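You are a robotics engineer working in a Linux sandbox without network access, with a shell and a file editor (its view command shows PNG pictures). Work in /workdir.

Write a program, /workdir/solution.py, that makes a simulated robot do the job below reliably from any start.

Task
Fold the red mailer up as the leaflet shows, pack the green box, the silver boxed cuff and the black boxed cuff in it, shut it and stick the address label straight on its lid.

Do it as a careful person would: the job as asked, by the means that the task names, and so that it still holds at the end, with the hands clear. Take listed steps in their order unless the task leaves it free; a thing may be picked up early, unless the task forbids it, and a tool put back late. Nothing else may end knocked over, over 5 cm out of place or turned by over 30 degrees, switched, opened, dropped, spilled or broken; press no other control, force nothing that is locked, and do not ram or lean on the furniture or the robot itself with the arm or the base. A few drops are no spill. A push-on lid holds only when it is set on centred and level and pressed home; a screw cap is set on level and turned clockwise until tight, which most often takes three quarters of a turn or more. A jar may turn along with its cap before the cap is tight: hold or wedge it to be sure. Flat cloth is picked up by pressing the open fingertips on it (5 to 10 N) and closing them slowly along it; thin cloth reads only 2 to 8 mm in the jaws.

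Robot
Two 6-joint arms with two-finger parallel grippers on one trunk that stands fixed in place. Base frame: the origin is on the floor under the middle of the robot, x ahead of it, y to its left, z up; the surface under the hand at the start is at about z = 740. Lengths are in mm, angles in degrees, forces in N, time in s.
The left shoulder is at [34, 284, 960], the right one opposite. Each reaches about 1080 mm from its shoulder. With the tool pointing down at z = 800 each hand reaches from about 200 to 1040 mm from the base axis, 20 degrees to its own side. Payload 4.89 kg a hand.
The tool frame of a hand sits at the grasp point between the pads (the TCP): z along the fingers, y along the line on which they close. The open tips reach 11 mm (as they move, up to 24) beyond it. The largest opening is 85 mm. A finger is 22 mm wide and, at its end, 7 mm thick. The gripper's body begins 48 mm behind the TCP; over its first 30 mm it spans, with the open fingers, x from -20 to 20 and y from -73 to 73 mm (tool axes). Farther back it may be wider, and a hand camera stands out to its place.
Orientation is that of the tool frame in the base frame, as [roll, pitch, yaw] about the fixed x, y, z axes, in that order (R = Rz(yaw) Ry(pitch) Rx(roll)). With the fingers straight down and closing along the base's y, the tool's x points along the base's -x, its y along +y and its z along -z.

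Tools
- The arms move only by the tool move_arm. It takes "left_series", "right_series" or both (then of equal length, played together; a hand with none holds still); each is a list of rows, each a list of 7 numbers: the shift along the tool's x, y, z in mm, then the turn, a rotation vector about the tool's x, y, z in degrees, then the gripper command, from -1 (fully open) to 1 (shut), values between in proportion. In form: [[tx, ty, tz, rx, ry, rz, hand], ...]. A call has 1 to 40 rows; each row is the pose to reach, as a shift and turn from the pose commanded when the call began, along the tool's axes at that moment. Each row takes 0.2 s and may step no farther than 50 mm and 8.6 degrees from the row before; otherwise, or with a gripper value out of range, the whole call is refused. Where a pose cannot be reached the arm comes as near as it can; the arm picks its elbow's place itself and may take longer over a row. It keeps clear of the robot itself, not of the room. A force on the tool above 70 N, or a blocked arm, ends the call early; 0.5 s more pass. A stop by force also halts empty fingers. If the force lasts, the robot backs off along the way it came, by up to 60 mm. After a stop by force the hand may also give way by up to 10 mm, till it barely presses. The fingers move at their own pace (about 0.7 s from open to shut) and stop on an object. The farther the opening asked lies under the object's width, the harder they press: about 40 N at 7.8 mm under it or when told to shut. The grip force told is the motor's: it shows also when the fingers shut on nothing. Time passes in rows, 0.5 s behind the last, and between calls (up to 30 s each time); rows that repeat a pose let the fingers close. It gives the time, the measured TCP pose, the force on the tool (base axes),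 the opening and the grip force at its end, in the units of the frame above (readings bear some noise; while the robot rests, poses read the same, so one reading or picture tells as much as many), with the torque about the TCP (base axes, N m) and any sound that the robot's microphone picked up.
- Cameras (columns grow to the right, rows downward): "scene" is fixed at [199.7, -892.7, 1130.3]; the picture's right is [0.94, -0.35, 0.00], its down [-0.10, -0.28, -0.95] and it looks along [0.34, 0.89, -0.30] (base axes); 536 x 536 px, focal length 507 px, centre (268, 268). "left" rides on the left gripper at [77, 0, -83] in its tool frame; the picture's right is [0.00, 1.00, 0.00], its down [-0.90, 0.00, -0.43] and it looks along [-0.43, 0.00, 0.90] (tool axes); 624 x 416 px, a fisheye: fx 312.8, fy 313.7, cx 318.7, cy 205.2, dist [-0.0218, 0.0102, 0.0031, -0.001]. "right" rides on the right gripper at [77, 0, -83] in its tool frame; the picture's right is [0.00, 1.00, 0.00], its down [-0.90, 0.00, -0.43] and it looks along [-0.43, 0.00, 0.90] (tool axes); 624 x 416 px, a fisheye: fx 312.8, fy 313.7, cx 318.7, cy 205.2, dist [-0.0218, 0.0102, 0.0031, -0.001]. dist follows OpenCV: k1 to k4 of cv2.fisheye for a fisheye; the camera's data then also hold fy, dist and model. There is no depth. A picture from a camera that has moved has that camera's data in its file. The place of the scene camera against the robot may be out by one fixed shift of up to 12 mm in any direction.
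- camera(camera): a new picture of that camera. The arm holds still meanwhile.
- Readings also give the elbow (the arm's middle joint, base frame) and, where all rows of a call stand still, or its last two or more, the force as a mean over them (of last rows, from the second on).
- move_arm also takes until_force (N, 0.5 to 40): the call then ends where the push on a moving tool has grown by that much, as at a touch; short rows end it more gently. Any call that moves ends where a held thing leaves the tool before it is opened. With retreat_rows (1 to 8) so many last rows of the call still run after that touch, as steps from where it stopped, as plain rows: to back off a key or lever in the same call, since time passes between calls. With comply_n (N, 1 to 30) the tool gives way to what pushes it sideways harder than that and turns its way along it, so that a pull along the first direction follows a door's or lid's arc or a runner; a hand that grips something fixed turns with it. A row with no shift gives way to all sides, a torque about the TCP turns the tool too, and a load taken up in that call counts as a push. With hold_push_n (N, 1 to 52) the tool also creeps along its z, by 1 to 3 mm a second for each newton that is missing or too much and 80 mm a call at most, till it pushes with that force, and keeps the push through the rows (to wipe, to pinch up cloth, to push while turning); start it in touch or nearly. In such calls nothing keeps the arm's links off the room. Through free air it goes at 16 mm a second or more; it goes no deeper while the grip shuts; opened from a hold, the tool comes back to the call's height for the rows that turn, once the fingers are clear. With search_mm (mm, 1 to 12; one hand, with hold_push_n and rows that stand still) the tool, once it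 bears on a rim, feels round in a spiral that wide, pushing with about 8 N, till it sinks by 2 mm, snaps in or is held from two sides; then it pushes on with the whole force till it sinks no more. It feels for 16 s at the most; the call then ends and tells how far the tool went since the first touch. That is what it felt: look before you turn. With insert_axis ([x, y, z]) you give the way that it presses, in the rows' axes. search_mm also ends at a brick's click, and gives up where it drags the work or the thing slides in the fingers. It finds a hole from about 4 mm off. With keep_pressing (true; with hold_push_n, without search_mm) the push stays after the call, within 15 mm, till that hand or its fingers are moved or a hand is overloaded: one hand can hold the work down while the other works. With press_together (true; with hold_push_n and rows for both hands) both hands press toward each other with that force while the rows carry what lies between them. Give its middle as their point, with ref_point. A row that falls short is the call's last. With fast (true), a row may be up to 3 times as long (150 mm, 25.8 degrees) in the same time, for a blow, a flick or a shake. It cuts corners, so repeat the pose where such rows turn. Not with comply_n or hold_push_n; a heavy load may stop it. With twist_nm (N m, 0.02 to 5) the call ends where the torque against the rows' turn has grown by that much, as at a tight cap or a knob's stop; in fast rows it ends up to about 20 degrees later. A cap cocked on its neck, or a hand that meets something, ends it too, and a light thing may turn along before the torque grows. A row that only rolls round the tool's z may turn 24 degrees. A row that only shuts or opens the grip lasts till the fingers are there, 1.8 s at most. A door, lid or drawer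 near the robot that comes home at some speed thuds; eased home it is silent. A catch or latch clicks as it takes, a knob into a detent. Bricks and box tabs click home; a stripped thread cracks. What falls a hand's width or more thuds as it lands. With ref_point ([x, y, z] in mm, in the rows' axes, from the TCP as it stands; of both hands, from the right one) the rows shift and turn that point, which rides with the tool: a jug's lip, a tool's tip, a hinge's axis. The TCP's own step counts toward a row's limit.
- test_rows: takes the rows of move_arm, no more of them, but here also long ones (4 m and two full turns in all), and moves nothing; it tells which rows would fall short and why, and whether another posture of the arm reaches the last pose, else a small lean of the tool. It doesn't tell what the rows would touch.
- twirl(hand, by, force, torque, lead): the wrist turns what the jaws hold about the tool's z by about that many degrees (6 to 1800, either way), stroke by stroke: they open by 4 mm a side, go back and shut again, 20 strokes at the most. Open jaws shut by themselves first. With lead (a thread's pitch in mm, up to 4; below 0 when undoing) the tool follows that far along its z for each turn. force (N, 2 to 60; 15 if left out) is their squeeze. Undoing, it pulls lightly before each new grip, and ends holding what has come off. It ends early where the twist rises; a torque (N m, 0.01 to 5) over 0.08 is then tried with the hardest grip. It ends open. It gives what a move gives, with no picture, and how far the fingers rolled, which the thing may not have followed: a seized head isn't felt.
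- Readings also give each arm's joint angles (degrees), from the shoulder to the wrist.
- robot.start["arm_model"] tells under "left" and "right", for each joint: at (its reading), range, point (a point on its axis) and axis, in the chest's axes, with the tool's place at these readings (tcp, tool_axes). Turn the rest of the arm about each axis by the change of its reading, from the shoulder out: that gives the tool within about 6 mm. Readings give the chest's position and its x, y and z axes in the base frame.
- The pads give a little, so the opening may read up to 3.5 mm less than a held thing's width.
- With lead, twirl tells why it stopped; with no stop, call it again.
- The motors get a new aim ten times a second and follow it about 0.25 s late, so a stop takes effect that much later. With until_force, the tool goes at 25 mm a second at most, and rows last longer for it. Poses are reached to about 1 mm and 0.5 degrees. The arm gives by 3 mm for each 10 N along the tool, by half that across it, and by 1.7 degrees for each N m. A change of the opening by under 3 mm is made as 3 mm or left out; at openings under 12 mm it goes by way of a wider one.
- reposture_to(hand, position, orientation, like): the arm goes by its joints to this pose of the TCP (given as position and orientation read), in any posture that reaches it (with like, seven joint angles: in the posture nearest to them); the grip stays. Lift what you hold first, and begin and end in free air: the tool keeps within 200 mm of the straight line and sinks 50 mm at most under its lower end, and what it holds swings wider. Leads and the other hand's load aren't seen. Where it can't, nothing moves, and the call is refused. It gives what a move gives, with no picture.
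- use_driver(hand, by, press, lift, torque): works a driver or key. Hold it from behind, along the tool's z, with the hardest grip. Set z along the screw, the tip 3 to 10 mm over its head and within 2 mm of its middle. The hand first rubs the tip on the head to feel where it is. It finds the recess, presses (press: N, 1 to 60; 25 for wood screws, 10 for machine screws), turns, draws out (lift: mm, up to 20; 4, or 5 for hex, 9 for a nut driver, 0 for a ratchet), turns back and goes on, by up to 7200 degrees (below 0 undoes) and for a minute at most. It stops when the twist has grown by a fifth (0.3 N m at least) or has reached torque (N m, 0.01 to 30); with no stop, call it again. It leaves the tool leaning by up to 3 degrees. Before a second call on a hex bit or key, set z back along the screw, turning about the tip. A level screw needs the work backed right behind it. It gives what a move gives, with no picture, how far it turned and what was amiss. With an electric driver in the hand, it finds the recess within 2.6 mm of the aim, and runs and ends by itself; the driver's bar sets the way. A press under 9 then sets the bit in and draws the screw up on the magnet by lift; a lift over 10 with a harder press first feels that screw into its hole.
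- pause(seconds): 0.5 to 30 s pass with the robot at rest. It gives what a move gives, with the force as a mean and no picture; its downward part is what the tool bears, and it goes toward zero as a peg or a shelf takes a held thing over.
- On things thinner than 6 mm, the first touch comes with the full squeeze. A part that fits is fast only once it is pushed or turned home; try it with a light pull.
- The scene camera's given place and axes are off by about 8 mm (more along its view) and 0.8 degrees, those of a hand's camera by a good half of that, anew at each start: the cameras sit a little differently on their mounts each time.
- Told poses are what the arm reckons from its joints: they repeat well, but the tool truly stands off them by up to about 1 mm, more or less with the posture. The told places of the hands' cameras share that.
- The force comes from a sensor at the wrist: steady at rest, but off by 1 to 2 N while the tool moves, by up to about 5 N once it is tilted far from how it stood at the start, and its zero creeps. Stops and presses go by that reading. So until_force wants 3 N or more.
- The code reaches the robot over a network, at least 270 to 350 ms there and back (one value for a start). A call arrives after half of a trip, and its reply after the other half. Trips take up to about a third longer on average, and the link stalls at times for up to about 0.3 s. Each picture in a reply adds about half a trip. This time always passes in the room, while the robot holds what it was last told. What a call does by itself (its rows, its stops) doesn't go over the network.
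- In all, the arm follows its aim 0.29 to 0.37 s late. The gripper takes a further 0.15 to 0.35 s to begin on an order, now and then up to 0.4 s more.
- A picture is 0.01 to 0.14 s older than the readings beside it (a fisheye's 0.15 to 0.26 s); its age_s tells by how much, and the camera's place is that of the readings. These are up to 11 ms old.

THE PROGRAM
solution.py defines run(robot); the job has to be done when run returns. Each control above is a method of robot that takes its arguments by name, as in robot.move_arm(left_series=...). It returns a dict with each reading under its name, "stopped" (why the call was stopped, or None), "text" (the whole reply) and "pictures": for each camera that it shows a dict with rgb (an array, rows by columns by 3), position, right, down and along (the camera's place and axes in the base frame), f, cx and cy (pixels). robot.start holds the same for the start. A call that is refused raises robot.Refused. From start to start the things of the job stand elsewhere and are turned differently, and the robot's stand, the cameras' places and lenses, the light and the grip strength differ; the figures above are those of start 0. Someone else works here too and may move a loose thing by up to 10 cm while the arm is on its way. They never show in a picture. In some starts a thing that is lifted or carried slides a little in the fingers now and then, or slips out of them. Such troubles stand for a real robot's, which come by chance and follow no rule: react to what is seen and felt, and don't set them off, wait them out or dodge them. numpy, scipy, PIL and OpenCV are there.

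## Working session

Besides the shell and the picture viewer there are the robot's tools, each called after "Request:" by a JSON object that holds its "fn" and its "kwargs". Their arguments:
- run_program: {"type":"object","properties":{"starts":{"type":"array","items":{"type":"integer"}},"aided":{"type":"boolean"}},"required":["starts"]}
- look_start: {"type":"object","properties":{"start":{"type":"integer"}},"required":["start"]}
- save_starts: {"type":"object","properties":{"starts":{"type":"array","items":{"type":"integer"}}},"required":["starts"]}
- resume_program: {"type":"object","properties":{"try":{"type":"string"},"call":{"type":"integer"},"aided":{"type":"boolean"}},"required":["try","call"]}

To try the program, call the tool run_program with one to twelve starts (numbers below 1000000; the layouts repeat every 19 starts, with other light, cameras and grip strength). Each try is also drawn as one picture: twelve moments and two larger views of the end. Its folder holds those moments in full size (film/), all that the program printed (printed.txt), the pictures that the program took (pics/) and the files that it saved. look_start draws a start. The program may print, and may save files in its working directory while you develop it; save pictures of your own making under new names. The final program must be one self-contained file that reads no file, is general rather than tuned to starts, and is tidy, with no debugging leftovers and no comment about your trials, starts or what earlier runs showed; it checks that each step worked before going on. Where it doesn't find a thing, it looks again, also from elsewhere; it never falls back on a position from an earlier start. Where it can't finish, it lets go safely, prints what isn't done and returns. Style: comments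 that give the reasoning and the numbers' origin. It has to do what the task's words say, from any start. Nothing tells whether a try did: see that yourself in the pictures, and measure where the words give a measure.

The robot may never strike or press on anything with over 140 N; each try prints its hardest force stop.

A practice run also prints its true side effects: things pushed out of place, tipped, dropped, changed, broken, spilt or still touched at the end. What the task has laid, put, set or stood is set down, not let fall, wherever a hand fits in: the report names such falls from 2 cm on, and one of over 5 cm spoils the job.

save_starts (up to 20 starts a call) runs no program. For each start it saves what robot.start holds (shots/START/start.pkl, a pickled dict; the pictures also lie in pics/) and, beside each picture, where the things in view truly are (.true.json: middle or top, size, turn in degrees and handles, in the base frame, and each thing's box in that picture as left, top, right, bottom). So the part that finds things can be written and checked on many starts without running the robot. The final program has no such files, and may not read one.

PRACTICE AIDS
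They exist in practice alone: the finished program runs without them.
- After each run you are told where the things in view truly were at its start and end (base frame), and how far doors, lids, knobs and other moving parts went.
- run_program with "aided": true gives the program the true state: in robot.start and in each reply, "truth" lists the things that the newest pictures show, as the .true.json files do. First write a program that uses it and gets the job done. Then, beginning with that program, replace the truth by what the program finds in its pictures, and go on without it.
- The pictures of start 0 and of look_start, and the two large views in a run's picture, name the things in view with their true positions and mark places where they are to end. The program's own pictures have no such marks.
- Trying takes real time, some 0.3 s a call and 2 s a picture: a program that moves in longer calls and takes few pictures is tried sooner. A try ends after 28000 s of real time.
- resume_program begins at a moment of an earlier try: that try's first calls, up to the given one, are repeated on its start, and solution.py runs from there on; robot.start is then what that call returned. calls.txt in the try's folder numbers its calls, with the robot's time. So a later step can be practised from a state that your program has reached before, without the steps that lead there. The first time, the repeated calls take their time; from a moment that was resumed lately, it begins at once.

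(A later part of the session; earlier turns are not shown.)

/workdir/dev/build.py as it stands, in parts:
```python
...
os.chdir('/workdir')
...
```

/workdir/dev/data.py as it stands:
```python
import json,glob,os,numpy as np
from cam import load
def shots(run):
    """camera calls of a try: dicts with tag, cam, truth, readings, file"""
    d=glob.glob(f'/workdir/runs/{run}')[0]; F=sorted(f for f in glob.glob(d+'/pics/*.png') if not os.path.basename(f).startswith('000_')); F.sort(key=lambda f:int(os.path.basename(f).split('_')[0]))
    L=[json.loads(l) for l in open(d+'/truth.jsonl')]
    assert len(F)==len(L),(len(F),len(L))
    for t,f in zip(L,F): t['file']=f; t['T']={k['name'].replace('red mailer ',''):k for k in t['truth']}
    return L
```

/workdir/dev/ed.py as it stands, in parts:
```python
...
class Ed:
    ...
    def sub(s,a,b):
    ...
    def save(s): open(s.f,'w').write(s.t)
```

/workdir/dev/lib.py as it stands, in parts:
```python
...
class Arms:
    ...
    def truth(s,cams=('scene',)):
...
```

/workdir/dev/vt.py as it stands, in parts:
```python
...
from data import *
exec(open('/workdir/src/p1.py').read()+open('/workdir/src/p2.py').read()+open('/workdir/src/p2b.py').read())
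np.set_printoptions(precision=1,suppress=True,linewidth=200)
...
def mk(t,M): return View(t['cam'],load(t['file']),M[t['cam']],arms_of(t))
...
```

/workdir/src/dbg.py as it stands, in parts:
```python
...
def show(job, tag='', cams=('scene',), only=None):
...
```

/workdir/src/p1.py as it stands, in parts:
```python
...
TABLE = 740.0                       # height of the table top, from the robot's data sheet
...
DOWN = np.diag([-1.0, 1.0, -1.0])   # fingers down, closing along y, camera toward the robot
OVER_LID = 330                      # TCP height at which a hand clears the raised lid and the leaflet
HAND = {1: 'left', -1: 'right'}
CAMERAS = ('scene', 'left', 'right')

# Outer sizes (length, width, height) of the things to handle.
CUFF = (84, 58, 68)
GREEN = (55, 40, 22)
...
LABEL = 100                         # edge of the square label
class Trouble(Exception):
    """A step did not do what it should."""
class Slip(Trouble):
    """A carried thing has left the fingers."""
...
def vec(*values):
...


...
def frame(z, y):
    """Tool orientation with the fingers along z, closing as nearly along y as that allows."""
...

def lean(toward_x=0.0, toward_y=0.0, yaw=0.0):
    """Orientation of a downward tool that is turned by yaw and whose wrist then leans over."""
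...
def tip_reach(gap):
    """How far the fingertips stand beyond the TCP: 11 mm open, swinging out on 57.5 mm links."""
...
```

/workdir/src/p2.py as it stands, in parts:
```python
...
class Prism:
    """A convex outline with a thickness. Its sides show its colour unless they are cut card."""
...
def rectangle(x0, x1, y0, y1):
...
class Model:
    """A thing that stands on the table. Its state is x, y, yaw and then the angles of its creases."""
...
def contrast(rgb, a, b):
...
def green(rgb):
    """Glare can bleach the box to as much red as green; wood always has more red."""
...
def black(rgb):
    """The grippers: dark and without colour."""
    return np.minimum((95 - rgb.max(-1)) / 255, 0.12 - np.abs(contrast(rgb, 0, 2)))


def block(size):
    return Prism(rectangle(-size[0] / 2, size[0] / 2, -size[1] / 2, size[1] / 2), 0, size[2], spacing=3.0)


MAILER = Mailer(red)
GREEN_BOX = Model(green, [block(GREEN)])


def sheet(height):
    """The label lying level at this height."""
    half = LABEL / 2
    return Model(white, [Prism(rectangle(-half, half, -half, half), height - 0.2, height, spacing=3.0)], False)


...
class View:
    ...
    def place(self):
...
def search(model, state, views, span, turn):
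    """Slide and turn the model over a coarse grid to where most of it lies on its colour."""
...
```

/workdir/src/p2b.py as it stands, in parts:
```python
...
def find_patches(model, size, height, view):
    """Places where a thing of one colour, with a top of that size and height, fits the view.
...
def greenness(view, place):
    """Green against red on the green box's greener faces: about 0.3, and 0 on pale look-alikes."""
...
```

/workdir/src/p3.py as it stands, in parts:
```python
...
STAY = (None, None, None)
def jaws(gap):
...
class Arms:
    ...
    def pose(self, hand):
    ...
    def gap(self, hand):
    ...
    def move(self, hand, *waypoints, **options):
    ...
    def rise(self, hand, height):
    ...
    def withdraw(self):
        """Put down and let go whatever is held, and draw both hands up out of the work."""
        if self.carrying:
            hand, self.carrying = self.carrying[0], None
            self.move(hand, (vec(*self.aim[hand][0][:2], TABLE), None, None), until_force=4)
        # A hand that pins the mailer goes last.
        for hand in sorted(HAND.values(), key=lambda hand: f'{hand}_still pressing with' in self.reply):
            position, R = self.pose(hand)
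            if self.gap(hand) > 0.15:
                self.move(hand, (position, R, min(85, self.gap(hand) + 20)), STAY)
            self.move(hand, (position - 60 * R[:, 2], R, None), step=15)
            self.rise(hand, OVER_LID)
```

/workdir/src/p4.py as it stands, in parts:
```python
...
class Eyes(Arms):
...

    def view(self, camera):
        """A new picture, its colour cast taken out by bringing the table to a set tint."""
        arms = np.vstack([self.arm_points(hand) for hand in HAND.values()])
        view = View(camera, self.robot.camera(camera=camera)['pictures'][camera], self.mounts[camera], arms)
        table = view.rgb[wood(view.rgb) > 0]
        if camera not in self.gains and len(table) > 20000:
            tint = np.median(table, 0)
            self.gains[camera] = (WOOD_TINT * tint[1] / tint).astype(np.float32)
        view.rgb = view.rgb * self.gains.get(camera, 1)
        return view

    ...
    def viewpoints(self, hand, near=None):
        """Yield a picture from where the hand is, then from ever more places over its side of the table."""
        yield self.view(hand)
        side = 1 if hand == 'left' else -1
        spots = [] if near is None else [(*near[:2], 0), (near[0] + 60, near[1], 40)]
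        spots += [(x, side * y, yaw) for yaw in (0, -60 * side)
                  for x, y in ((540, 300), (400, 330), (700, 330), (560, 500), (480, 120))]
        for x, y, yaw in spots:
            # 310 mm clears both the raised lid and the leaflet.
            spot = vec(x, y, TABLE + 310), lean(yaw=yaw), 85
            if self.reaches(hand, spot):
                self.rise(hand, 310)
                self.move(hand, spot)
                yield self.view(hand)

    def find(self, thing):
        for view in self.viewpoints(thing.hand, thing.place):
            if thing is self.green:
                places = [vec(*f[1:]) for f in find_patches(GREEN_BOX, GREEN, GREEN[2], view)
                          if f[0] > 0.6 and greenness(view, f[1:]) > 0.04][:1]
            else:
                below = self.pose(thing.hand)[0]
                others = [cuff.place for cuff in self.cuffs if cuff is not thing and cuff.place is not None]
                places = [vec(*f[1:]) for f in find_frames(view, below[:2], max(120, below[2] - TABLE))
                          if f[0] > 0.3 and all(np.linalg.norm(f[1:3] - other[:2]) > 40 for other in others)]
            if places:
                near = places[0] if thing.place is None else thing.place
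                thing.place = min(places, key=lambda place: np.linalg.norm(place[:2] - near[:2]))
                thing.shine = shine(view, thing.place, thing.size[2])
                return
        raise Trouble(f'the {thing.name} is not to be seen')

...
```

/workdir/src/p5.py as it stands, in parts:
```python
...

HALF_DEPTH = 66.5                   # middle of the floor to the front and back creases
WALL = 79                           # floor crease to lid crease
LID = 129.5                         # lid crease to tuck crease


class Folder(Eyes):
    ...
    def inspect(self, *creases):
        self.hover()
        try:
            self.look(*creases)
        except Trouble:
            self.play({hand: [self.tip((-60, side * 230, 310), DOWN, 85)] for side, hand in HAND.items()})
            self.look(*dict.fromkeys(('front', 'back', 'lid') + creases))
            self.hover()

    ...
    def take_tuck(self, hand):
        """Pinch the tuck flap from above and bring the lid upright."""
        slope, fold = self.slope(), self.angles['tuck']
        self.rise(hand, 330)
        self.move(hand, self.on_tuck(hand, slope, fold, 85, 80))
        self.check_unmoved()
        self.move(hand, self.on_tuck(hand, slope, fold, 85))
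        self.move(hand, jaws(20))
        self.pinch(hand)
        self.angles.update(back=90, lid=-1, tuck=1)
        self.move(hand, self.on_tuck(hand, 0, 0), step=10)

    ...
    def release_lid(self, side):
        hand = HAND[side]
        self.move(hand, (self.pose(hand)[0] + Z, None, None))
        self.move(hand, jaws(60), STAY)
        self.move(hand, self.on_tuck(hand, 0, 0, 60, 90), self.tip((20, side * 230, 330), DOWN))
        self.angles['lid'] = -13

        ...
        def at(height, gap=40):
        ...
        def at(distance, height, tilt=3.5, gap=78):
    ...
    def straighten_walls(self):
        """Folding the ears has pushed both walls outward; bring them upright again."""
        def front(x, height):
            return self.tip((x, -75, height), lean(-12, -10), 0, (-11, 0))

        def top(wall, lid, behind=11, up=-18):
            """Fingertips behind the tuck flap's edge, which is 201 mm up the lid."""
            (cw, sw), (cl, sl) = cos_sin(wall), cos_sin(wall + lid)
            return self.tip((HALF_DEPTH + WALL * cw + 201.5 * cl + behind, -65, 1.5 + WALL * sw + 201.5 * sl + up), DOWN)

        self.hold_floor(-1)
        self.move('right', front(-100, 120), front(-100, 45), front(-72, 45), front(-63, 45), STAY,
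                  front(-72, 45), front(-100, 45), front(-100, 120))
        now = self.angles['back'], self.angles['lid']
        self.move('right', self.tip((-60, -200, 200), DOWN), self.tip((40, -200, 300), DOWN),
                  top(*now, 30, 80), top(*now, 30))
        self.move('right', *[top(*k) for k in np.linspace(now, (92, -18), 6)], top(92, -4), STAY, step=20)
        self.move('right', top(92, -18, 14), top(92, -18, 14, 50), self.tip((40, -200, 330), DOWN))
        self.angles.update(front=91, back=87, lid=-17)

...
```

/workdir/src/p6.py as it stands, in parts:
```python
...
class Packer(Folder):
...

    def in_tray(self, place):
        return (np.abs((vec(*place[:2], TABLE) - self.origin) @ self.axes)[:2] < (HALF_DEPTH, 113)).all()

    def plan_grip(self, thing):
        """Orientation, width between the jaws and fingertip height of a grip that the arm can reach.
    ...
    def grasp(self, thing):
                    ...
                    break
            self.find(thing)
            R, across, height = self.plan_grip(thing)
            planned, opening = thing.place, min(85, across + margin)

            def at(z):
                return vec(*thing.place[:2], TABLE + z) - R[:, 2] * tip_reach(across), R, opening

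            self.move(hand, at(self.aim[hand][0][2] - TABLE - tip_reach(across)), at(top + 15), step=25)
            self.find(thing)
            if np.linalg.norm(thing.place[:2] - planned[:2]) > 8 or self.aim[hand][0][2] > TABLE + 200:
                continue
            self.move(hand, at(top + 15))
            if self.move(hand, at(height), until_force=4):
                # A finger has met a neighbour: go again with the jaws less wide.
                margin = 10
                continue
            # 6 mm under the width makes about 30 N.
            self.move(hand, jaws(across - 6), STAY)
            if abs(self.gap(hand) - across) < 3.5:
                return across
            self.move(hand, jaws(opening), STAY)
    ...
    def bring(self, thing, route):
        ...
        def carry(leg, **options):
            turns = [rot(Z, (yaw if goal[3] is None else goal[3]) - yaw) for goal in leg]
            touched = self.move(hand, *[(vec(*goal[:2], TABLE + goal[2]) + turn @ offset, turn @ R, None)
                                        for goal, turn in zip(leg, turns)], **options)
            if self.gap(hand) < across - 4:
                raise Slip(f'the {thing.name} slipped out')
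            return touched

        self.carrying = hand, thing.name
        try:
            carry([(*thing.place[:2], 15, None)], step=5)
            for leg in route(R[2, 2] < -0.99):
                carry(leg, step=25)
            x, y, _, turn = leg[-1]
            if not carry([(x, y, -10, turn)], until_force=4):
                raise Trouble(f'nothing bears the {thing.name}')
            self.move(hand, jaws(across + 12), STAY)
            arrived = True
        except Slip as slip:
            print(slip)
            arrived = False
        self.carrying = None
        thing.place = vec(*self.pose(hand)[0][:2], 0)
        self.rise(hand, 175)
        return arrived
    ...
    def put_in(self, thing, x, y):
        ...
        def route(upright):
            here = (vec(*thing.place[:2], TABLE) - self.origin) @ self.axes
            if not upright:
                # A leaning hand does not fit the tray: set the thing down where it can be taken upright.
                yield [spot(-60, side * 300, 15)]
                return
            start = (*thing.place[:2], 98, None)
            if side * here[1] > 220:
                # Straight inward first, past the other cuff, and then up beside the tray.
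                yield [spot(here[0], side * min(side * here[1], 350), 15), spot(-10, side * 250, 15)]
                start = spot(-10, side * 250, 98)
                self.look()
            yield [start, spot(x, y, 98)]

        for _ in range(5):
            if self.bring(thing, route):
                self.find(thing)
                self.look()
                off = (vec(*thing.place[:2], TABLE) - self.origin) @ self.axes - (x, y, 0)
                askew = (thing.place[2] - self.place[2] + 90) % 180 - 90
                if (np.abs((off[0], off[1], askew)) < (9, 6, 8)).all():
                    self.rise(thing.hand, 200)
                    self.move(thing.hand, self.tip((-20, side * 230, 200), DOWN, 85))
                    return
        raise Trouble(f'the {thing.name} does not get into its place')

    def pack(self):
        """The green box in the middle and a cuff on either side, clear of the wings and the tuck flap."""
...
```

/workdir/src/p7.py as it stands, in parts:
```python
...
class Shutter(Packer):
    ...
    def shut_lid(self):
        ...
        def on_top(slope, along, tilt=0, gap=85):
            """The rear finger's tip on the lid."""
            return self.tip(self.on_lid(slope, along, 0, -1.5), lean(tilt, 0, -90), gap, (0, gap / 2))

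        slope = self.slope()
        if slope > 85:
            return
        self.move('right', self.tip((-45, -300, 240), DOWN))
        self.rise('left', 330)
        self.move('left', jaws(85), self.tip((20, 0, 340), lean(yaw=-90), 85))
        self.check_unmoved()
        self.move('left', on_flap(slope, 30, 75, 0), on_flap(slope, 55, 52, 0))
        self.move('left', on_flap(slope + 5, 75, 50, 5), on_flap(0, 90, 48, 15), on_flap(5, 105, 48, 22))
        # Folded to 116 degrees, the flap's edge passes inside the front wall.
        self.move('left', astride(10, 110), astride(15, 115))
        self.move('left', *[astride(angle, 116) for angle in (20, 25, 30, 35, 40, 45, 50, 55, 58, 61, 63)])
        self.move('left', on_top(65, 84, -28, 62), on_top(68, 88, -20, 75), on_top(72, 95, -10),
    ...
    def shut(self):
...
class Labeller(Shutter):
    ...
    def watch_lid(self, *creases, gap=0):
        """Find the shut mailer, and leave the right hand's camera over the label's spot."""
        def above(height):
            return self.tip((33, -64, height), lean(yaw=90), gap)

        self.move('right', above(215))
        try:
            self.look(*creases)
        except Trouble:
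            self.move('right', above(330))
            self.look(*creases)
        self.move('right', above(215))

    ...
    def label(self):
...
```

```bash
cd /workdir && awk '/== pack/{f=1} f' runs/086_start8/log.txt | cut -c1-190 | head -70
```

```text
== pack  t=704.6 call=78
  t=714.0 pack l n=9 p=[ 419.2  328.7 1001.6] F=[-0.5 -0.5  0.9] gap=85.2    
FIND t=714.0 green box [375.1 382.8 106.4] shine=0.62 -> green box err=[2.1 0.8] 0.4
== put_in green box 12 0 t=714.0 call=80
== bring green box t=714.0 call=80
  t=716.8 pack/put_in/bring/grasp l n=5 p=[374.8 383.3 887.5] F=[-0.5 -0.6  0.8] gap=64.5    
FIND t=716.8 green box [374.9 382.4 106.3] shine=0.71 -> green box err=[1.9 0.4] 0.3
  t=721.5 pack/put_in/bring/grasp l n=14 p=[374.  384.  800.2] F=[-0.6 -0.6  0.5] gap=64.5    
FIND t=721.5 green box [374.8 382.1 106.7] shine=0.51 -> green box err=[1.8 0.1] 0.7
  t=723.1 pack/put_in/bring/grasp l n=1 p=[373.9 384.  800.2] F=[-0.8 -0.8  0.5] gap=64.5    
  t=725.4 pack/put_in/bring/grasp l n=1 p=[374.9 381.4 766.7] F=[ 0.  -0.6  1.2] gap=64.5 {'until_force': 4}   
  t=727.9 pack/put_in/bring/grasp l n=2 p=[374.8 381.3 766.7] F=[ 0.4 -0.8  1.4] gap=39.3    
  t=729.4 pack/put_in/bring/carry l n=3 p=[374.5 381.4 781.6] F=[-0.3 -0.5  0.2] gap=39.3    
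  t=734.3 pack/put_in/bring/carry l n=17 p=[486.1  79.6 779.9] F=[-0.2 -0.5  0.7] gap=39.3    
LOOK t=734.3 place=[ 492.5 -169.2   -0.8] err=[0.5 0.8 0.2] tilt=0 agree=0.87 seen:  | true: lfe=90 liw=86 low=90 lwt=93 riw=86 rlw=1 row=90 rwt=94 tf=1
  t=739.9 pack/put_in/bring/carry l n=15 p=[ 504.1 -170.1  862. ] F=[-0.6 -0.5  0. ] gap=39.3    
  t=744.2 pack/put_in/bring/carry l n=3 p=[ 504.2 -170.2  782.4] F=[-0.2 -0.7  1.8] gap=39.3 {'until_force': 4} stopped in row 3 (left hand): the force on the tool changed   
  t=745.9 pack/put_in/bring l n=2 p=[ 504.1 -170.2  782.4] F=[-0.1 -0.9  1.3] gap=51.6    
  t=747.6 pack/put_in/bring/rise l n=4 p=[ 504.4 -169.7  915.7] F=[ 0.1 -0.5  0.1] gap=51.6    
FIND t=747.6 green box [ 489.1 -168.9  177.7] shine=0.50 -> green box err=[3.1 0.1] -1.3
LOOK t=747.6 place=[ 492.5 -169.4   -0.8] err=[0.5 0.6 0.2] tilt=0 agree=0.87 seen:  | true: bw=91 fw=89 liw=86 lwt=93 l=-13 riw=86 rlw=1 rwt=94 tf=1
== bring green box t=747.6 call=102
  t=751.5 pack/put_in/bring/grasp l n=2 p=[ 489.  -167.8  887.1] F=[-1.  -0.7  0.3] gap=63.9    
  t=754.2 pack/put_in/bring/grasp/find/viewpoints/rise l n=5 p=[ 488.6 -167.2 1049.9] F=[-0.6 -0.8  0.2] gap=63.6    
  t=755.9 pack/put_in/bring/grasp/find/viewpoints l n=1 p=[ 488.6 -167.2 1049.8] F=[-0.7 -0.8  0.6] gap=85.2    
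FIND t=755.9 green box [ 486.5 -169.9  179.6] shine=0.57 -> green box err=[ 0.5 -0.9] 0.6
  t=760.0 pack/put_in/bring/grasp l n=12 p=[ 486.4 -169.   800. ] F=[-0.5 -1.   0.4] gap=64.5    
  t=763.1 pack/put_in/bring/grasp/find/viewpoints/rise l n=7 p=[ 486.  -169.  1049.9] F=[ 0.1 -0.6  0.4] gap=64.5    
  t=764.8 pack/put_in/bring/grasp/find/viewpoints l n=1 p=[ 485.8 -169.  1050.1] F=[-0.2 -0.6  0.4] gap=85.2    
FIND t=764.8 green box [ 487.  -169.2  178.5] shine=0.58 -> green box err=[ 1.  -0.2] -0.5
  t=768.4 pack/put_in/bring/grasp l n=6 p=[ 486.9 -168.8  887.1] F=[-0.8 -0.8  0.7] gap=64.5    
  t=771.2 pack/put_in/bring/grasp/find/viewpoints/rise l n=5 p=[ 486.5 -168.3 1051. ] F=[-0.4 -0.9  0.1] gap=64.5    
  t=772.7 pack/put_in/bring/grasp/find/viewpoints l n=1 p=[ 486.5 -168.3 1050.7] F=[-0.5 -0.9  0.2] gap=85.2    
FIND t=772.7 green box [ 487.4 -168.8  178.1] shine=0.57 -> green box err=[1.4 0.2] -0.9
  t=777.0 pack/put_in/bring/grasp l n=12 p=[ 487.7 -168.8  799.7] F=[ 0.1 -0.2  1.1] gap=64.5    
  t=780.1 pack/put_in/bring/grasp/find/viewpoints/rise l n=7 p=[ 486.7 -167.6 1050.5] F=[-0.5 -0.3 -0.3] gap=64.5    
  t=781.8 pack/put_in/bring/grasp/find/viewpoints l n=1 p=[ 486.7 -167.7 1050.1] F=[-1.  -0.9 -0.2] gap=85.2    
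FIND t=781.8 green box [ 487.7 -169.9  178.5] shine=0.57 -> green box err=[ 1.7 -0.9] -0.5
  t=784.7 pack/put_in/bring/grasp l n=6 p=[ 487.3 -169.1  886.8] F=[-0.8 -0.6  1. ] gap=64.5    
  t=787.5 pack/put_in/bring/grasp/find/viewpoints/rise l n=5 p=[ 486.8 -168.7 1050.4] F=[ 0.  -1.1  0.2] gap=64.5    
  t=789.0 pack/put_in/bring/grasp/find/viewpoints l n=1 p=[ 486.8 -168.8 1050.2] F=[ 0.1 -0.9  0.2] gap=85.2    
FIND t=789.0 green box [ 486.9 -169.3  178.6] shine=0.58 -> green box err=[ 0.9 -0.3] -0.4
  t=793.1 pack/put_in/bring/grasp l n=12 p=[ 487.  -168.8  800.2] F=[-0.2 -0.6  0.3] gap=64.5    
  t=796.2 pack/put_in/bring/grasp/find/viewpoints/rise l n=7 p=[ 486.4 -168.4 1049.9] F=[-0.2 -0.6 -0.4] gap=64.5    
  t=797.9 pack/put_in/bring/grasp/find/viewpoints l n=1 p=[ 486.2 -168.4 1049.9] F=[-0.6 -0.4  0.5] gap=85.2    
FIND t=797.9 green box [ 486.6 -168.9  179. ] shine=0.57 -> green box err=[0.6 0.1] 0.0
  t=801.3 pack/put_in/bring/grasp l n=6 p=[ 486.3 -168.   887.1] F=[-0.8 -0.7  1.3] gap=63.9    
  t=804.0 pack/put_in/bring/grasp/find/viewpoints/rise l n=5 p=[ 486.2 -167.9 1050.4] F=[-1.1 -0.4 -0.3] gap=64.5    
  t=805.7 pack/put_in/bring/grasp/find/viewpoints l n=1 p=[ 486.2 -167.9 1050.3] F=[-0.9 -0.4  0. ] gap=85.2    
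FIND t=805.7 green box [ 486.9 -169.4  178.2] shine=0.57 -> green box err=[ 0.9 -0.4] -0.8
  t=809.9 pack/put_in/bring/grasp l n=12 p=[ 486.9 -168.9  799.4] F=[-0.3 -0.7  0.8] gap=63.9    
  t=813.0 pack/put_in/bring/grasp/find/viewpoints/rise l n=7 p=[ 486.4 -168.6 1050. ] F=[-0.9 -0.7  0.4] gap=63.9    
  t=814.7 pack/put_in/bring/grasp/find/viewpoints l n=1 p=[ 486.1 -168.5 1050.5] F=[-0.7 -0.7  0.6] gap=85.2    
FIND t=814.7 green box [ 487.  -169.2  179.2] shine=0.57 -> green box err=[ 1.  -0.2] 0.2
  t=818.2 pack/put_in/bring/grasp l n=6 p=[ 487.1 -168.6  887.4] F=[-0.9 -0.5  0.9] gap=63.9    
  t=821.1 pack/put_in/bring/grasp/find/viewpoints/rise l n=5 p=[ 486.4 -168.3 1050.3] F=[-0.1 -0.9  0. ] gap=63.9    
  t=822.6 pack/put_in/bring/grasp/find/viewpoints l n=1 p=[ 486.4 -168.3 1050.2] F=[-0.4 -0.8  0.2] gap=85.2    
FIND t=822.6 green box [ 486.9 -169.   178.9] shine=0.57 -> green box err=[ 0.9 -0. ] -0.1
  t=826.8 pack/put_in/bring/grasp l n=12 p=[ 487.1 -168.8  799.9] F=[-0.8 -0.7  0.3] gap=63.9    
  t=830.0 pack/put_in/bring/grasp/find/viewpoints/rise l n=7 p=[ 486.2 -168.2 1051.2] F=[-1.1 -1.   0.1] gap=63.9    
  t=831.7 pack/put_in/bring/grasp/find/viewpoints l n=1 p=[ 486.2 -168.3 1050.8] F=[-0.6 -0.6  0.4] gap=85.2    
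FIND t=831.7 green box [ 487.2 -169.4  178.7] shine=0.57 -> green box err=[ 1.2 -0.4] -0.3
  t=835.2 pack/put_in/bring/grasp l n=6 p=[ 487.3 -169.   887.1] F=[-0.5 -0.9  0.7] gap=63.9    
  t=838.0 pack/put_in/bring/grasp/find/viewpoints/rise l n=5 p=[ 486.8 -168.6 1050.6] F=[-0.6 -0.5 -0.2] gap=63.9    
  t=839.7 pack/put_in/bring/grasp/find/viewpoints l n=1 p=[ 486.7 -168.6 1050.4] F=[-0.8 -0.5 -0.1] gap=85.2    
FIND t=839.7 green box [ 487.4 -169.4  179.9] shine=0.58 -> green box err=[ 1.4 -0.4] 0.9
  t=843.9 pack/put_in/bring/grasp l n=12 p=[ 487.5 -169.5  800.3] F=[-0.6 -0.2 -0.2] gap=63.9    
  t=847.1 pack/put_in/bring/grasp/find/viewpoints/rise l n=7 p=[ 487.  -168.6 1050.8] F=[-0.6 -0.5 -0.1] gap=63.9    
  t=848.8 pack/put_in/bring/grasp/find/viewpoints l n=1 p=[ 486.9 -168.6 1050.6] F=[-0.7 -0.6  0.3] gap=85.2    
FIND t=848.8 green box [ 487.  -169.4  178.8] shine=0.58 -> green box err=[ 1.  -0.4] -0.2
```

```bash
cd /workdir && cat > dev/g2.py <<'EOF'
from vt import *
import json,glob
run=sys.argv[1]; d=glob.glob(f'/workdir/runs/{run}')[0]
F=sorted(glob.glob(d+'/pics/*.png'),key=lambda f:int(os.path.basename(f).split('_')[0])); L=[json.loads(l) for l in open(d+'/truth.jsonl')]; F=F[-len(L):]
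S=[json.loads(l) for l in open(d+'/state.jsonl')][-1]; M={k:np.array(v) for k,v in S['mounts'].items()}
ims=[]
for t,f in zip(L,F):
    t['file']=f
    if 'find' in t['tag'] and float(sys.argv[2])<=t['time_s']<=float(sys.argv[3]):
        v=mk(t,M); v.rgb=v.rgb*np.array(S['gains'].get(v.name,1),np.float32)
        r=find_patches(GREEN_BOX,GREEN,GREEN[2],v); print(t['time_s'],f[-14:],[(np.round(x,2).tolist(),round(float(greenness(v,x[1:])),2)) for x in r[:2]])
        im=v.rgb[...,::-1].clip(0,255).astype(np.uint8).copy(); c=cv2.findContours((green(v.rgb)>0).astype(np.uint8),cv2.RETR_LIST,cv2.CHAIN_APPROX_NONE)[0]; cv2.drawContours(im,c,-1,(255,255,0),1); ims.append(im[:330,130:500])
cv2.imwrite('/tmp/a.png',np.hstack(ims[:4]))
EOF
cd dev; python g2.py 086_start8 747 761
```

```text
747.6 s/481_left.png [([0.74, 489.14, -168.91, 177.75], 0.32), ([0.73, 489.52, -168.73, 178.93], 0.32)]
751.5 s/487_left.png [([0.13, 488.18, -168.68, 178.79], 0.29), ([0.09, 486.52, -168.11, 134.21], 0.28)]
755.9 s/491_left.png [([0.8, 486.55, -169.88, 179.63], 0.27), ([0.69, 489.4, -169.91, 178.98], 0.27)]
760.0 s/494_left.png [([0.02, 488.88, -168.39, 88.63], 0.25), ([0.02, 488.88, -168.39, 133.63], 0.25)]
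```

View /tmp/a.png

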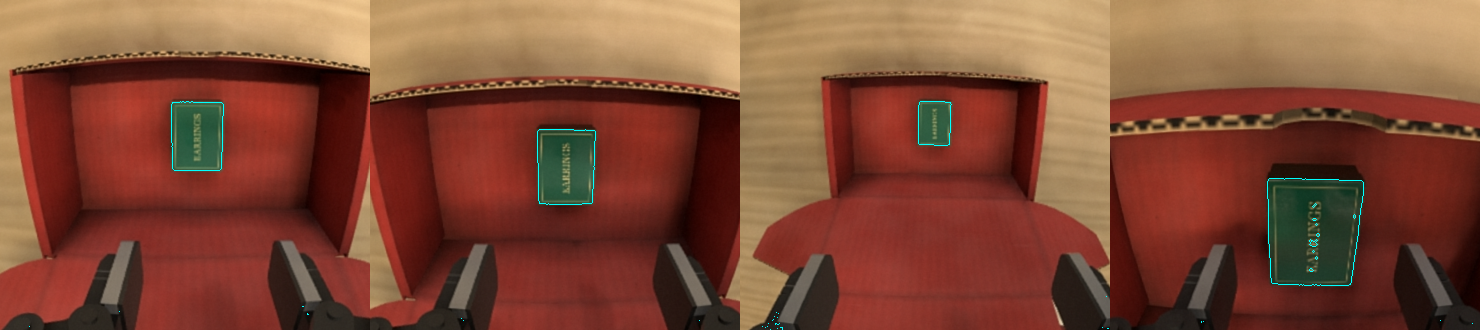

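```bash
cd /workdir && grep -h -i "slip" runs/0[67]*/printed.txt | sort | uniq -c; for d in runs/069* runs/072* runs/077*; do grep -B3 -A3 "carry.*held thing left" $d/log.txt | cut -c1-200 | sed "s/^/$(basename $d) /;s/_run_module_as_main.._run_code.//"; done | head -40; grep -h "bring/carry.*until_force" runs/072*/log.txt runs/077*/log.txt | awk '{print $3, $7, $8}' | sed 's/\].*//' | awk '{print $1,int($NF==""?$2:$2)}' | sort | uniq -c | head -0; grep -h "bring/carry.*until_force" runs/072*/log.txt runs/077*/log.txt | python -c "
import sys,re,collections
c=collections.Counter()
for l in sys.stdin:
    p=re.search(r'p=\[(.*?)\]',l)[1].split(); c[('pack' in l, l.split()[2], round(float(p[2])))]+=1
print(sorted(c.items()))"
```

```text
      1 SLIP boxed cuff 624.0 height 98
      1 SLIP green box 566.7 height 98
[((False, 'r', 799), 4), ((False, 'r', 800), 14), ((False, 'r', 812), 1), ((False, 'r', 815), 3), ((True, 'l', 768), 1), ((True, 'l', 769), 1), ((True, 'l', 770), 4), ((True, 'l', 771), 2), ((True, 'r', 802), 5), ((True, 'r', 803), 5), ((True, 'r', 804), 3), ((True, 'r', 807), 1), ((True, 'r', 809), 1), ((True, 'r', 818), 1)]
```

```bash
cd /workdir && grep -l "SLIP" runs/*/printed.txt; for f in $(grep -l "SLIP" runs/*/printed.txt); do echo $f; grep -B2 -A8 SLIP $f | cut -c1-200; done; grep -H "bring/carry.*until_force" runs/072*/log.txt runs/077*/log.txt | grep -E " (80[7-9]|81[0-9])\.[0-9]*\] F" | cut -c1-170
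```

```text
runs/065_start1/printed.txt
runs/065_start6/printed.txt
runs/065_start1/printed.txt
Side 437.2 | ([504.0, -173.0, 741.0], -91.0, 0) bw=88 fw=90 lbe=90 lfe=87 rbe=90 rfe=90 riw=85 rlw=1 row=90 rwt=94 | F [-4.2  2.5 30.8] [ 0.2 -0.2 -0.1]
Side 522.5 | ([505.0, -173.0, 741.0], -91.0, 0) bw=89 fw=90 lbe=90 lfe=90 liw=86 low=90 lwt=93 l=-18 rfe=90 riw=86 row=90 rwt=94 | F [ 0.  -0.4 -0.8] [-4.4  0.9 29.8]
SLIP green box 566.7 height 98
Packed 680.6 | ([489.0, 29.0, 741.0], -97.0, 0) fw=90 lfe=90 liw=87 low=90 lwt=93 l=-22 riw=86 rlw=1 rwt=94 tf=1 | F [-0.5 -0.4  0. ] [-0.2  0.1  0.1]
recentre [489.  29. 740.] -7.0
Tuck rest 806.9 | ([504.0, -171.0, 742.0], -90.0, 0) bw=90 fw=90 llw=90 lwt=92 l=-12 rfe=90 riw=86 rlw=90 row=90 rwt=95 tf=54 | F [-0.2 -1.6 -2.5] [-0.3  1.4 19.3]
Closed 844.6 | None bw=91 fw=89 lfe=90 liw=87 llw=90 low=90 lwt=92 l=91 riw=86 rlw=90 row=90 rwt=94 tf=89 | F [-0.6 -0.4  0. ] [ 0.   0.1 -0.4]
RuntimeError('left fell short by [10.1 -0.1 -9.6]') ['all:362', 'label:353', 'run:117']
Fail 911.8 | ([490.0, -176.0, 741.0], -91.0, 0) bw=91 fw=89 lfe=90 liw=87 llw=90 low=90 lwt=92 l=92 riw=86 rlw=90 row=90 rwt=94 tf=88 | F [-0.5 -1.1 -1.7] [-1.  -0.8  9.3]
runs/065_start6/printed.txt
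Side 430.4 | ([503.0, -168.0, 741.0], -91.0, 0) bw=88 fw=91 lbe=88 lfe=87 rbe=90 rfe=90 riw=86 rlw=2 row=90 rwt=94 | F [-4.4  1.9 29.8] [ 0.1 -0.4 -0.6]
Side 517.0 | ([504.0, -167.0, 741.0], -91.0, 0) bw=89 fw=91 lbe=90 lfe=90 liw=86 low=90 lwt=94 l=-18 riw=86 rlw=2 row=90 rwt=94 | F [-0.7 -0.1 -0.4] [-3.4  2.2 29.2]
SLIP boxed cuff 624.0 height 98
Packed 660.8 | ([503.0, -167.0, 741.0], -91.0, 0) fw=91 lbe=90 lfe=90 liw=86 low=90 lwt=94 l=-18 rlw=2 rwt=94 tf=1 | F [-0.5 -0.1  0.7] [-0.6  0.3 -0.8]
Tuck rest 762.6 | ([506.0, -167.0, 741.0], -91.0, 0) bw=91 fw=91 llw=94 lwt=93 l=-11 rfe=90 riw=86 rlw=90 row=90 rwt=95 tf=55 | F [ 1.3  0.6 -0.7] [ 0.4 -0.3 20.7]
Closed 800.1 | None bw=91 fw=89 liw=86 llw=93 low=90 lwt=93 l=91 riw=86 rlw=90 row=90 rwt=94 tf=89 | F [-0.9 -0.6 -0.3] [ 0.2 -0.2 -1.3]
RuntimeError('left fell short by [ 18.4   2.1 -16.4]') ['all:362', 'label:353', 'run:117']
Fail 865.0 | ([490.0, -171.0, 741.0], -92.0, 0) bw=91 fw=89 lfe=90 liw=86 llw=93 low=90 lwt=93 l=91 riw=86 rlw=90 row=90 rwt=94 tf=88 | F [-0.6  0.2  0.7] [-1.1 -1.2  9.2]
runs/072_start14/log.txt:  t=664.3 _run_module_as_main/_run_code/pack/put_in/bring/carry r n=3 p=[ 514.2 -106.9  808.6] F=[ 0.1 -0.3 -1.6] gap=58.1 {'until_force': 4} sto
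runs/072_start9/log.txt:  t=59.0 _run_module_as_main/_run_code/clear_table/bring/carry r n=1 p=[ 689.5 -630.4  814.7] F=[ 0.4  0.2 -0.8] gap=58.1 {'until_force': 4} stopp
runs/072_start9/log.txt:  t=86.5 _run_module_as_main/_run_code/clear_table/bring/carry r n=1 p=[ 540.4 -630.3  812.5] F=[-0.1  0.5 -1.5] gap=58.1 {'until_force': 4} stopp
runs/077_start6/log.txt:  t=88.5 clear_table/bring/carry r n=1 p=[ 540.2 -630.3  814.7] F=[0.7 0.1 0.2] gap=58.4 {'until_force': 4} stopped in row 1 (right hand): the for
runs/077_start7/log.txt:  t=836.8 pack/put_in/bring/carry r n=3 p=[ 514.6 -224.   817.8] F=[-0.3 -0.7  1.6] gap=57.9 {'until_force': 4} stopped in row 3 (right hand): the
runs/077_start8/log.txt:  t=82.1 clear_table/bring/carry r n=1 p=[ 689.9 -629.9  815.1] F=[ 0.  -0.1 -0.6] gap=57.9 {'until_force': 4} stopped in row 1 (right hand): the 
```

```bash
cd /workdir && cat > /tmp/e.py <<'EOF'
import sys; sys.path.insert(0,'dev')
from ed import Ed
e=Ed('src/p2.py')
e.sub('''    return np.minimum((95 - rgb.max(-1)) / 255, 0.12 - np.abs(contrast(rgb, 0, 2)))''',
'''    return np.minimum((95 - rgb.max(-1)) / 255, 0.12 - np.maximum(abs(contrast(rgb, 0, 1)), abs(contrast(rgb, 0, 2))))''')
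e.sub('''def block(size):
    return Prism(rectangle(-size[0] / 2, size[0] / 2, -size[1] / 2, size[1] / 2), 0, size[2], spacing=3.0)
''','''def block(length, width, low, high):
    return Prism(rectangle(-length / 2, length / 2, -width / 2, width / 2), low, high, spacing=3.0)
''')
e.sub('''GREEN_BOX = Model(green, [block(GREEN)])
''','''GREEN_BOX = Model(green, [block(*GREEN[:2], 0, GREEN[2])])
# In the red light of the tray only the box's top looks green. The floor raises it by 3 mm.
GREEN_TOP = Model(green, [block(*GREEN[:2], GREEN[2] + 1, GREEN[2] + 3)])
''')
e.sub('''    half = LABEL / 2
    return Model(white, [Prism(rectangle(-half, half, -half, half), height - 0.2, height, spacing=3.0)], False)''',
'''    return Model(white, [block(LABEL, LABEL, height - 0.2, height)], False)''')
e=Ed('src/p4.py')
e.sub('''                places = [vec(*f[1:]) for f in find_patches(GREEN_BOX, GREEN, GREEN[2], view)
                          if f[0] > 0.6 and greenness(view, f[1:]) > 0.04][:1]
''','''                places = [vec(*f[1:]) for model in (GREEN_BOX, GREEN_TOP)
                          for f in find_patches(model, GREEN, GREEN[2], view) if f[0] > 0.6
                          and self.in_tray(f[1:]) == (model is GREEN_TOP) and greenness(view, f[1:]) > 0.04][:1]
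''')
e.sub('''    def view(self, camera):''','''    def local(self, place):
        """A place on the table in the mailer frame."""
        return ((vec(*place[:2], TABLE) - self.origin) @ self.axes)[:2]

    def in_tray(self, place):
        return bool((np.abs(self.local(place)) < (HALF_DEPTH, 113)).all())

    def view(self, camera):''')
e.sub('''            # 310 mm clears both the raised lid and the leaflet.
            spot = vec(x, y, TABLE + 310), lean(yaw=yaw), 85''','''            spot = vec(x, y, TABLE + OVER_LID), lean(yaw=yaw), 85''')
e.sub("self.rise(hand, 310)","self.rise(hand, OVER_LID)")
e=Ed('src/p5.py')
e.sub('''HALF_DEPTH = 66.5                   # middle of the floor to the front and back creases
WALL = 79                           # floor crease to lid crease
LID = 129.5                         # lid crease to tuck crease
''','')
e.sub("side * 230, 310)","side * 230, OVER_LID)"); e.sub("self.rise(hand, 330)","self.rise(hand, OVER_LID)")
e.sub("side * 230, 330)","side * 230, OVER_LID)"); e.sub("-200, 330)","-200, OVER_LID)")
e.t=e.t.replace("-70)\n\n\n\nclass","-70)\n\n\nclass"); e.save()
e=Ed('src/p7.py')
e.sub("230, 330)","230, OVER_LID)"); e.sub("self.rise('left', 330)","self.rise('left', OVER_LID)"); e.sub("above(330)","above(OVER_LID)")
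e=Ed('src/p1.py')
e.sub('''OVER_LID = 330                      # TCP height at which a hand clears the raised lid and the leaflet
''','')
e.sub('''# Outer sizes''','''HALF_DEPTH = 66.5                   # middle of the mailer's floor to its front and back creases
WALL = 79                           # floor crease to lid crease
LID = 129.5                         # lid crease to tuck crease
OVER_LID = 325                      # TCP height at which a hand clears the raised lid and the leaflet

# Outer sizes''')
e=Ed('src/p6.py')
e.sub('''    def in_tray(self, place):
        return (np.abs((vec(*place[:2], TABLE) - self.origin) @ self.axes)[:2] < (HALF_DEPTH, 113)).all()

''','')
e.sub('''            self.move(hand, at(self.aim[hand][0][2] - TABLE - tip_reach(across)), at(top + 15), step=25)
            self.find(thing)
            if np.linalg.norm(thing.place[:2] - planned[:2]) > 8 or self.aim[hand][0][2] > TABLE + 200:
                continue
            self.move(hand, at(top + 15))
''','''            def approach():
                self.move(hand, at(self.aim[hand][0][2] - TABLE - tip_reach(across)), at(top + 15), step=25)

            approach()
            self.find(thing)
            if np.linalg.norm(thing.place[:2] - planned[:2]) > 8:
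                continue
            approach()
''')
e.sub('''            x, y, _, turn = leg[-1]
            if not carry([(x, y, -10, turn)], until_force=4):
                raise Trouble(f'nothing bears the {thing.name}')
''','''            if lower(leg[-1]) > 20:
                # It has shifted in the fingers and met a wall: take it back, to be gripped anew.
                carry(leg[::-1], step=25)
                lower(leg[0])
''')
e.sub('''        self.carrying = hand, thing.name
''','''        def lower(goal):
            """Go down until something bears the thing, and tell how high over the table that is."""
            if not carry([(*goal[:2], -10, goal[3])], until_force=4):
                raise Trouble(f'nothing bears the {thing.name}')
            return self.pose(hand)[0][2] - offset[2] - TABLE

        self.carrying = hand, thing.name
''')
e.sub('''            here = (vec(*thing.place[:2], TABLE) - self.origin) @ self.axes
''','''            here = self.local(thing.place)
''')
e.sub('''                off = (vec(*thing.place[:2], TABLE) - self.origin) @ self.axes - (x, y, 0)
                askew = (thing.place[2] - self.place[2] + 90) % 180 - 90
                if (np.abs((off[0], off[1], askew)) < (9, 6, 8)).all():
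''','''                askew = (thing.place[2] - self.place[2] + 90) % 180 - 90
                # A shorter thing has that much more room along the tray's depth.
                if (np.abs((*(self.local(thing.place) - (x, y)), askew)) < (51 - thing.size[0] / 2, 6, 8)).all():
''')
EOF
python /tmp/e.py; cd dev; cat > g3.py <<'EOF'
"""every green find of the runs, with the present detector"""
from vt import *
import json,glob
for d in sorted(sum([glob.glob(f'/workdir/runs/{r}') for r in sys.argv[1:]],[])):
    F=sorted(glob.glob(d+'/pics/*.png'),key=lambda f:int(os.path.basename(f).split('_')[0])); L=[json.loads(l) for l in open(d+'/truth.jsonl')]; F=F[-len(L):]
    S=[json.loads(l) for l in open(d+'/state.jsonl')][-1]; M={k:np.array(v) for k,v in S['mounts'].items()}; out=[]
    for t,f in zip(L,F):
        t['file']=f; g=[k for k in t['truth'] if k['name']=='green box']
        if 'find' in t['tag'] and t['cam']=='left' and 'label' not in t['tag'] and g:
            v=mk(t,M); v.rgb=v.rgb*np.array(S['gains'].get(v.name,1),np.float32); c=g[0]['centre']; tray=c[2]>752.5
            r=find_patches(GREEN_TOP if tray else GREEN_BOX,GREEN,GREEN[2],v)
            out.append(('T' if tray else '')+(f"{r[0][0]:.2f}/{np.hypot(r[0][1]-c[0],r[0][2]-c[1]):.1f}" if r else '-'))
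    print(d[-11:],' '.join(out[:12]))
EOF
python g3.py '086*' '077*' '072*'
```

```text
/072_start0 0.90/1.1 0.86/1.2 0.87/1.6 T0.87/0.9 T0.90/0.8
072_start14 0.85/1.9 0.87/1.3 0.86/1.1 T0.88/0.9 T0.92/1.3
/072_start9 0.77/2.4 - 0.82/2.6 0.77/2.3 0.74/4.7 0.81/2.0 0.80/2.3 T0.83/1.4 T0.80/1.7 T0.90/1.8
/077_start1 0.82/2.5 0.84/2.3 0.71/1.4 T0.89/1.7 T0.91/2.0
/077_start2 0.83/1.1 0.84/0.5 0.78/1.2 0.84/1.5 0.86/0.8 0.80/0.8 T0.80/1.4 T0.91/2.5
/077_start3 
/077_start4 0.84/1.9 0.86/2.1 0.88/1.6 T0.89/1.4 T0.91/1.6
/077_start5 0.85/0.5 0.85/1.3 0.88/0.7 T0.84/0.7 T0.92/1.2
/077_start6 
/077_start7 0.86/0.7 0.84/0.5 0.87/1.8 T0.85/0.3 T0.90/1.3
/077_start8 
/086_start8 0.88/2.2 0.86/1.9 0.86/1.8 T0.91/0.6 T0.87/0.3 T0.91/1.0 T0.77/1.7 T0.91/0.7 T0.87/0.8 T0.88/0.9 T0.70/1.0 T0.91/0.9
```

```bash
cd /workdir && cat > /tmp/c.py <<'EOF'
todo={'green box':0.45,'silver boxed cuff':0.0,'black boxed cuff':1.0}
mv=job.move
def move(hand,*w,**o):
    if job.carrying and len(w)==2 and w[0][0][2]>TABLE+110 and job.carrying[1] in todo:
        f=todo.pop(job.carrying[1]); mv(hand,w[0],(w[0][0]+f*(w[1][0]-w[0][0]),w[0][1],None),step=25)
        n=job.carrying[1]; c=job.carrying; job.carrying=None; mv(hand,jaws(job.gap(hand)+4),STAY); job.carrying=c
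        show(job,'dropped '+n,CAMERAS,('x',)); print([(k,t.get('centre'),t.get('yaw'),t.get('tilt')) for k,t in job.robot.T.items() if 'cuff' in k or 'green' in k])
        raise Slip('test drop')
    return mv(hand,*w,**o)
job.move=move
job.pack(); job.shut(); job.label(); show(job,'end',CAMERAS)
EOF
python dev/build.py resume 086_start8 'pack' "$(cat /tmp/c.py)"; grep " 704.6 s" runs/086_start8/calls.txt; grep -A5 " 704.6 s" runs/086_start8/calls.txt
```

```text
runs/086_start8 pack  704.6 78
401 704.6 s move_arm

1763 lines
401 704.6 s move_arm
401 704.6 s move_arm
402 705.0 s camera
403 705.5 s camera
404 705.9 s camera
405 710.2 s camera
406 710.7 s camera
```

Request:
{"fn": "resume_program", "kwargs": {"try": "086_start8", "call": 401, "aided": true}}

```text
start 8: the program ran to its end; ended at 800 s after 80 calls; force stops 0; side effects: po mailer left roll is still touched; po earrings was dropped, not set down; green box was let fall 9 cm into its place; picture: runs/087_start8/film.png
truly, at the start (base frame, mm): red mailer middle [398.0, 69.0, 741.0], turned -110.0 degrees; green box middle [373.0, 382.0, 751.0], turned 106.0 degrees; red mailer inside top [401.0, 67.0, 743.0], turned -110.0 degrees; boxed cuff middle [654.0, -167.0, 774.0], turned -14.0 degrees; boxed cuff middle [561.0, -337.0, 774.0], turned 150.0 degrees; address label middle [583.0, 359.0, 815.0], turned -103.0 degrees; label feeder middle [616.0, 352.0, 777.0], turned -103.0 degrees; red mailer left inner wall middle [478.0, 293.0, 741.0], turned to 0.0 degrees (shut 90.0, open 0.0); red mailer right lid wing middle [551.0, -127.0, 741.0], turned to 0.0 degrees (shut 90.0, open 0.0); red mailer left wall top middle [464.0, 253.0, 741.0], turned to 0.0 degrees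 (shut 90.0, open 0.0); red mailer left back ear middle [544.0, 165.0, 741.0], turned to 0.0 degrees (shut 90.0, open 0.0); red mailer left outer wall middle [449.0, 213.0, 741.0], turned to -0.0 degrees (shut 90.0, open 0.0); red mailer tuck flap middle [690.0, -37.0, 741.0], turned to -0.0 degrees (shut 90.0, open 0.0); red mailer lid middle [596.0, -3.0, 741.0], turned to -0.0 degrees (shut 90.0, open 0.0); red mailer right back ear middle [448.0, -99.0, 741.0], turned to 0.0 degrees (shut 90.0, open 0.0); red mailer left lid wing middle [640.0, 121.0, 741.0], turned to 0.0 degrees (shut 90.0, open 0.0)
truly, at the end (base frame, mm): red mailer middle [501.0, -140.0, 741.0], turned -85.0 degrees; green box middle [488.0, 15.0, 751.0], turned -175.0 degrees; red mailer inside top [505.0, -140.0, 743.0], turned -85.0 degrees; boxed cuff middle [686.0, -630.0, 774.0], turned 0.0 degrees; boxed cuff middle [540.0, -631.0, 774.0], turned -180.0 degrees; address label middle [583.0, 359.0, 815.0], turned -103.0 degrees; red mailer left outer wall middle [491.0, -27.0, 781.0], turned to 89.7 degrees (shut 90.0, open 0.0); red mailer left wall top middle [491.0, -30.0, 820.0], turned to 93.6 degrees (shut 90.0, open 0.0); red mailer left inner wall middle [492.0, -34.0, 781.0], turned to 85.9 degrees (shut 90.0, open 0.0); red mailer left front ear middle [455.0, -34.0, 780.0], turned to 89.6 degrees (shut 90.0, open 0.0); red mailer left lid wing middle [571.0, -1.0, 883.0], turned to -0.3 degrees (shut 90.0, open 0.0); red mailer right lid wing middle [595.0, -264.0, 884.0], turned to 1.1 degrees (shut 90.0, open 0.0); red mailer back wall middle [567.0, -134.0, 781.0], turned to 90.6 degrees (shut 90.0, open 0.0); red mailer front wall middle [435.0, -146.0, 781.0], turned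 to 89.5 degrees (shut 90.0, open 0.0); red mailer right wall top middle [511.0, -250.0, 820.0], turned to 93.4 degrees (shut 90.0, open 0.0); red mailer lid middle [583.0, -132.0, 883.0], turned to -15.5 degrees (shut 90.0, open 0.0)
truly, parts that move: red mailer left inner wall turns from 90 (shut) to 0 (open) degrees: 0 at the start, 0 to 109.6 on the way, 85.9 at the end; red mailer right lid wing turns from 90 (shut) to 0 (open) degrees: 0 at the start, 0 to 1.1 on the way, 1.1 at the end; red mailer left wall top turns from 90 (shut) to 0 (open) degrees: 0 at the start, 0 to 98.1 on the way, 93.6 at the end; red mailer left back ear turns from 90 (shut) to 0 (open) degrees: 0 at the start, 0 to 90.1 on the way, 89.6 at the end; red mailer left outer wall turns from 90 (shut) to 0 (open) degrees: -0 at the start, -0 to 90.3 on the way, 89.7 at the end; red mailer tuck flap turns from 90 (shut) to 0 (open) degrees: -0 at the start, -0 to 4.9 on the way, 1.3 at the end; red mailer lid turns from 90 (shut) to 0 (open) degrees: -0 at the start, -15.5 to -0 on the way, -15.5 at the end; red mailer right back ear turns from 90 (shut) to 0 (open) degrees: 0 at the start, 0 to 90.1 on the way, 89.6 at the end
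dropped green box 733.1 | ([492.0, -170.0, 741.0], -1.0, 0)  | F [ 0.5 -0.3  0.9] [ 0.8 -0.1  0.5] gap 43.5 0.0
[('green box', [492.0, -35.0, 751.0], 179.0, 0), ('boxed cuff[686.0, -630.0, 774.0]', [686.0, -630.0, 774.0], 0.0, 0), ('boxed cuff[540.0, -631.0, 774.0]', [540.0, -631.0, 774.0], -180.0, 0)]
test drop
Traceback (most recent call last):
  File "solution.py", line 1759, in run
    p.start = {'arm_model': RESUME[2], **p.start}; job = Labeller(p); restore(job, RESUME[0]); globals()['job'] = job; exec(RESUME[1], globals())
                                                                                                                       ~~~~^^^^^^^^^^^^^^^^^^^^^^
  File "<string>", line 11, in <module>
  File "solution.py", line 1706, in wrapped
    try: r = f(self, *a, **k)
             ~^^^^^^^^^^^^^^^
  File "solution.py", line 1416, in pack
    self.put_in(self.green, 12, 0)
    ~~~~~~~~~~~^^^^^^^^^^^^^^^^^^^
  File "solution.py", line 1706, in wrapped
    try: r = f(self, *a, **k)
             ~^^^^^^^^^^^^^^^
  File "solution.py", line 1400, in put_in
    if self.bring(thing, route):
       ~~~~~~~~~~^^^^^^^^^^^^^^
  File "solution.py", line 1706, in wrapped
    try: r = f(self, *a, **k)
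             ~^^^^^^^^^^^^^^^
  File "solution.py", line 1309, in bring
    hand, across = thing.hand, self.grasp(thing)
                               ~~~~~~~~~~^^^^^^^
  File "solution.py", line 1302, in grasp
    raise Trouble(f'the {thing.name} cannot be gripped')
<run_path>.Trouble: the green box cannot be gripped

end 800.1 calls 80
```

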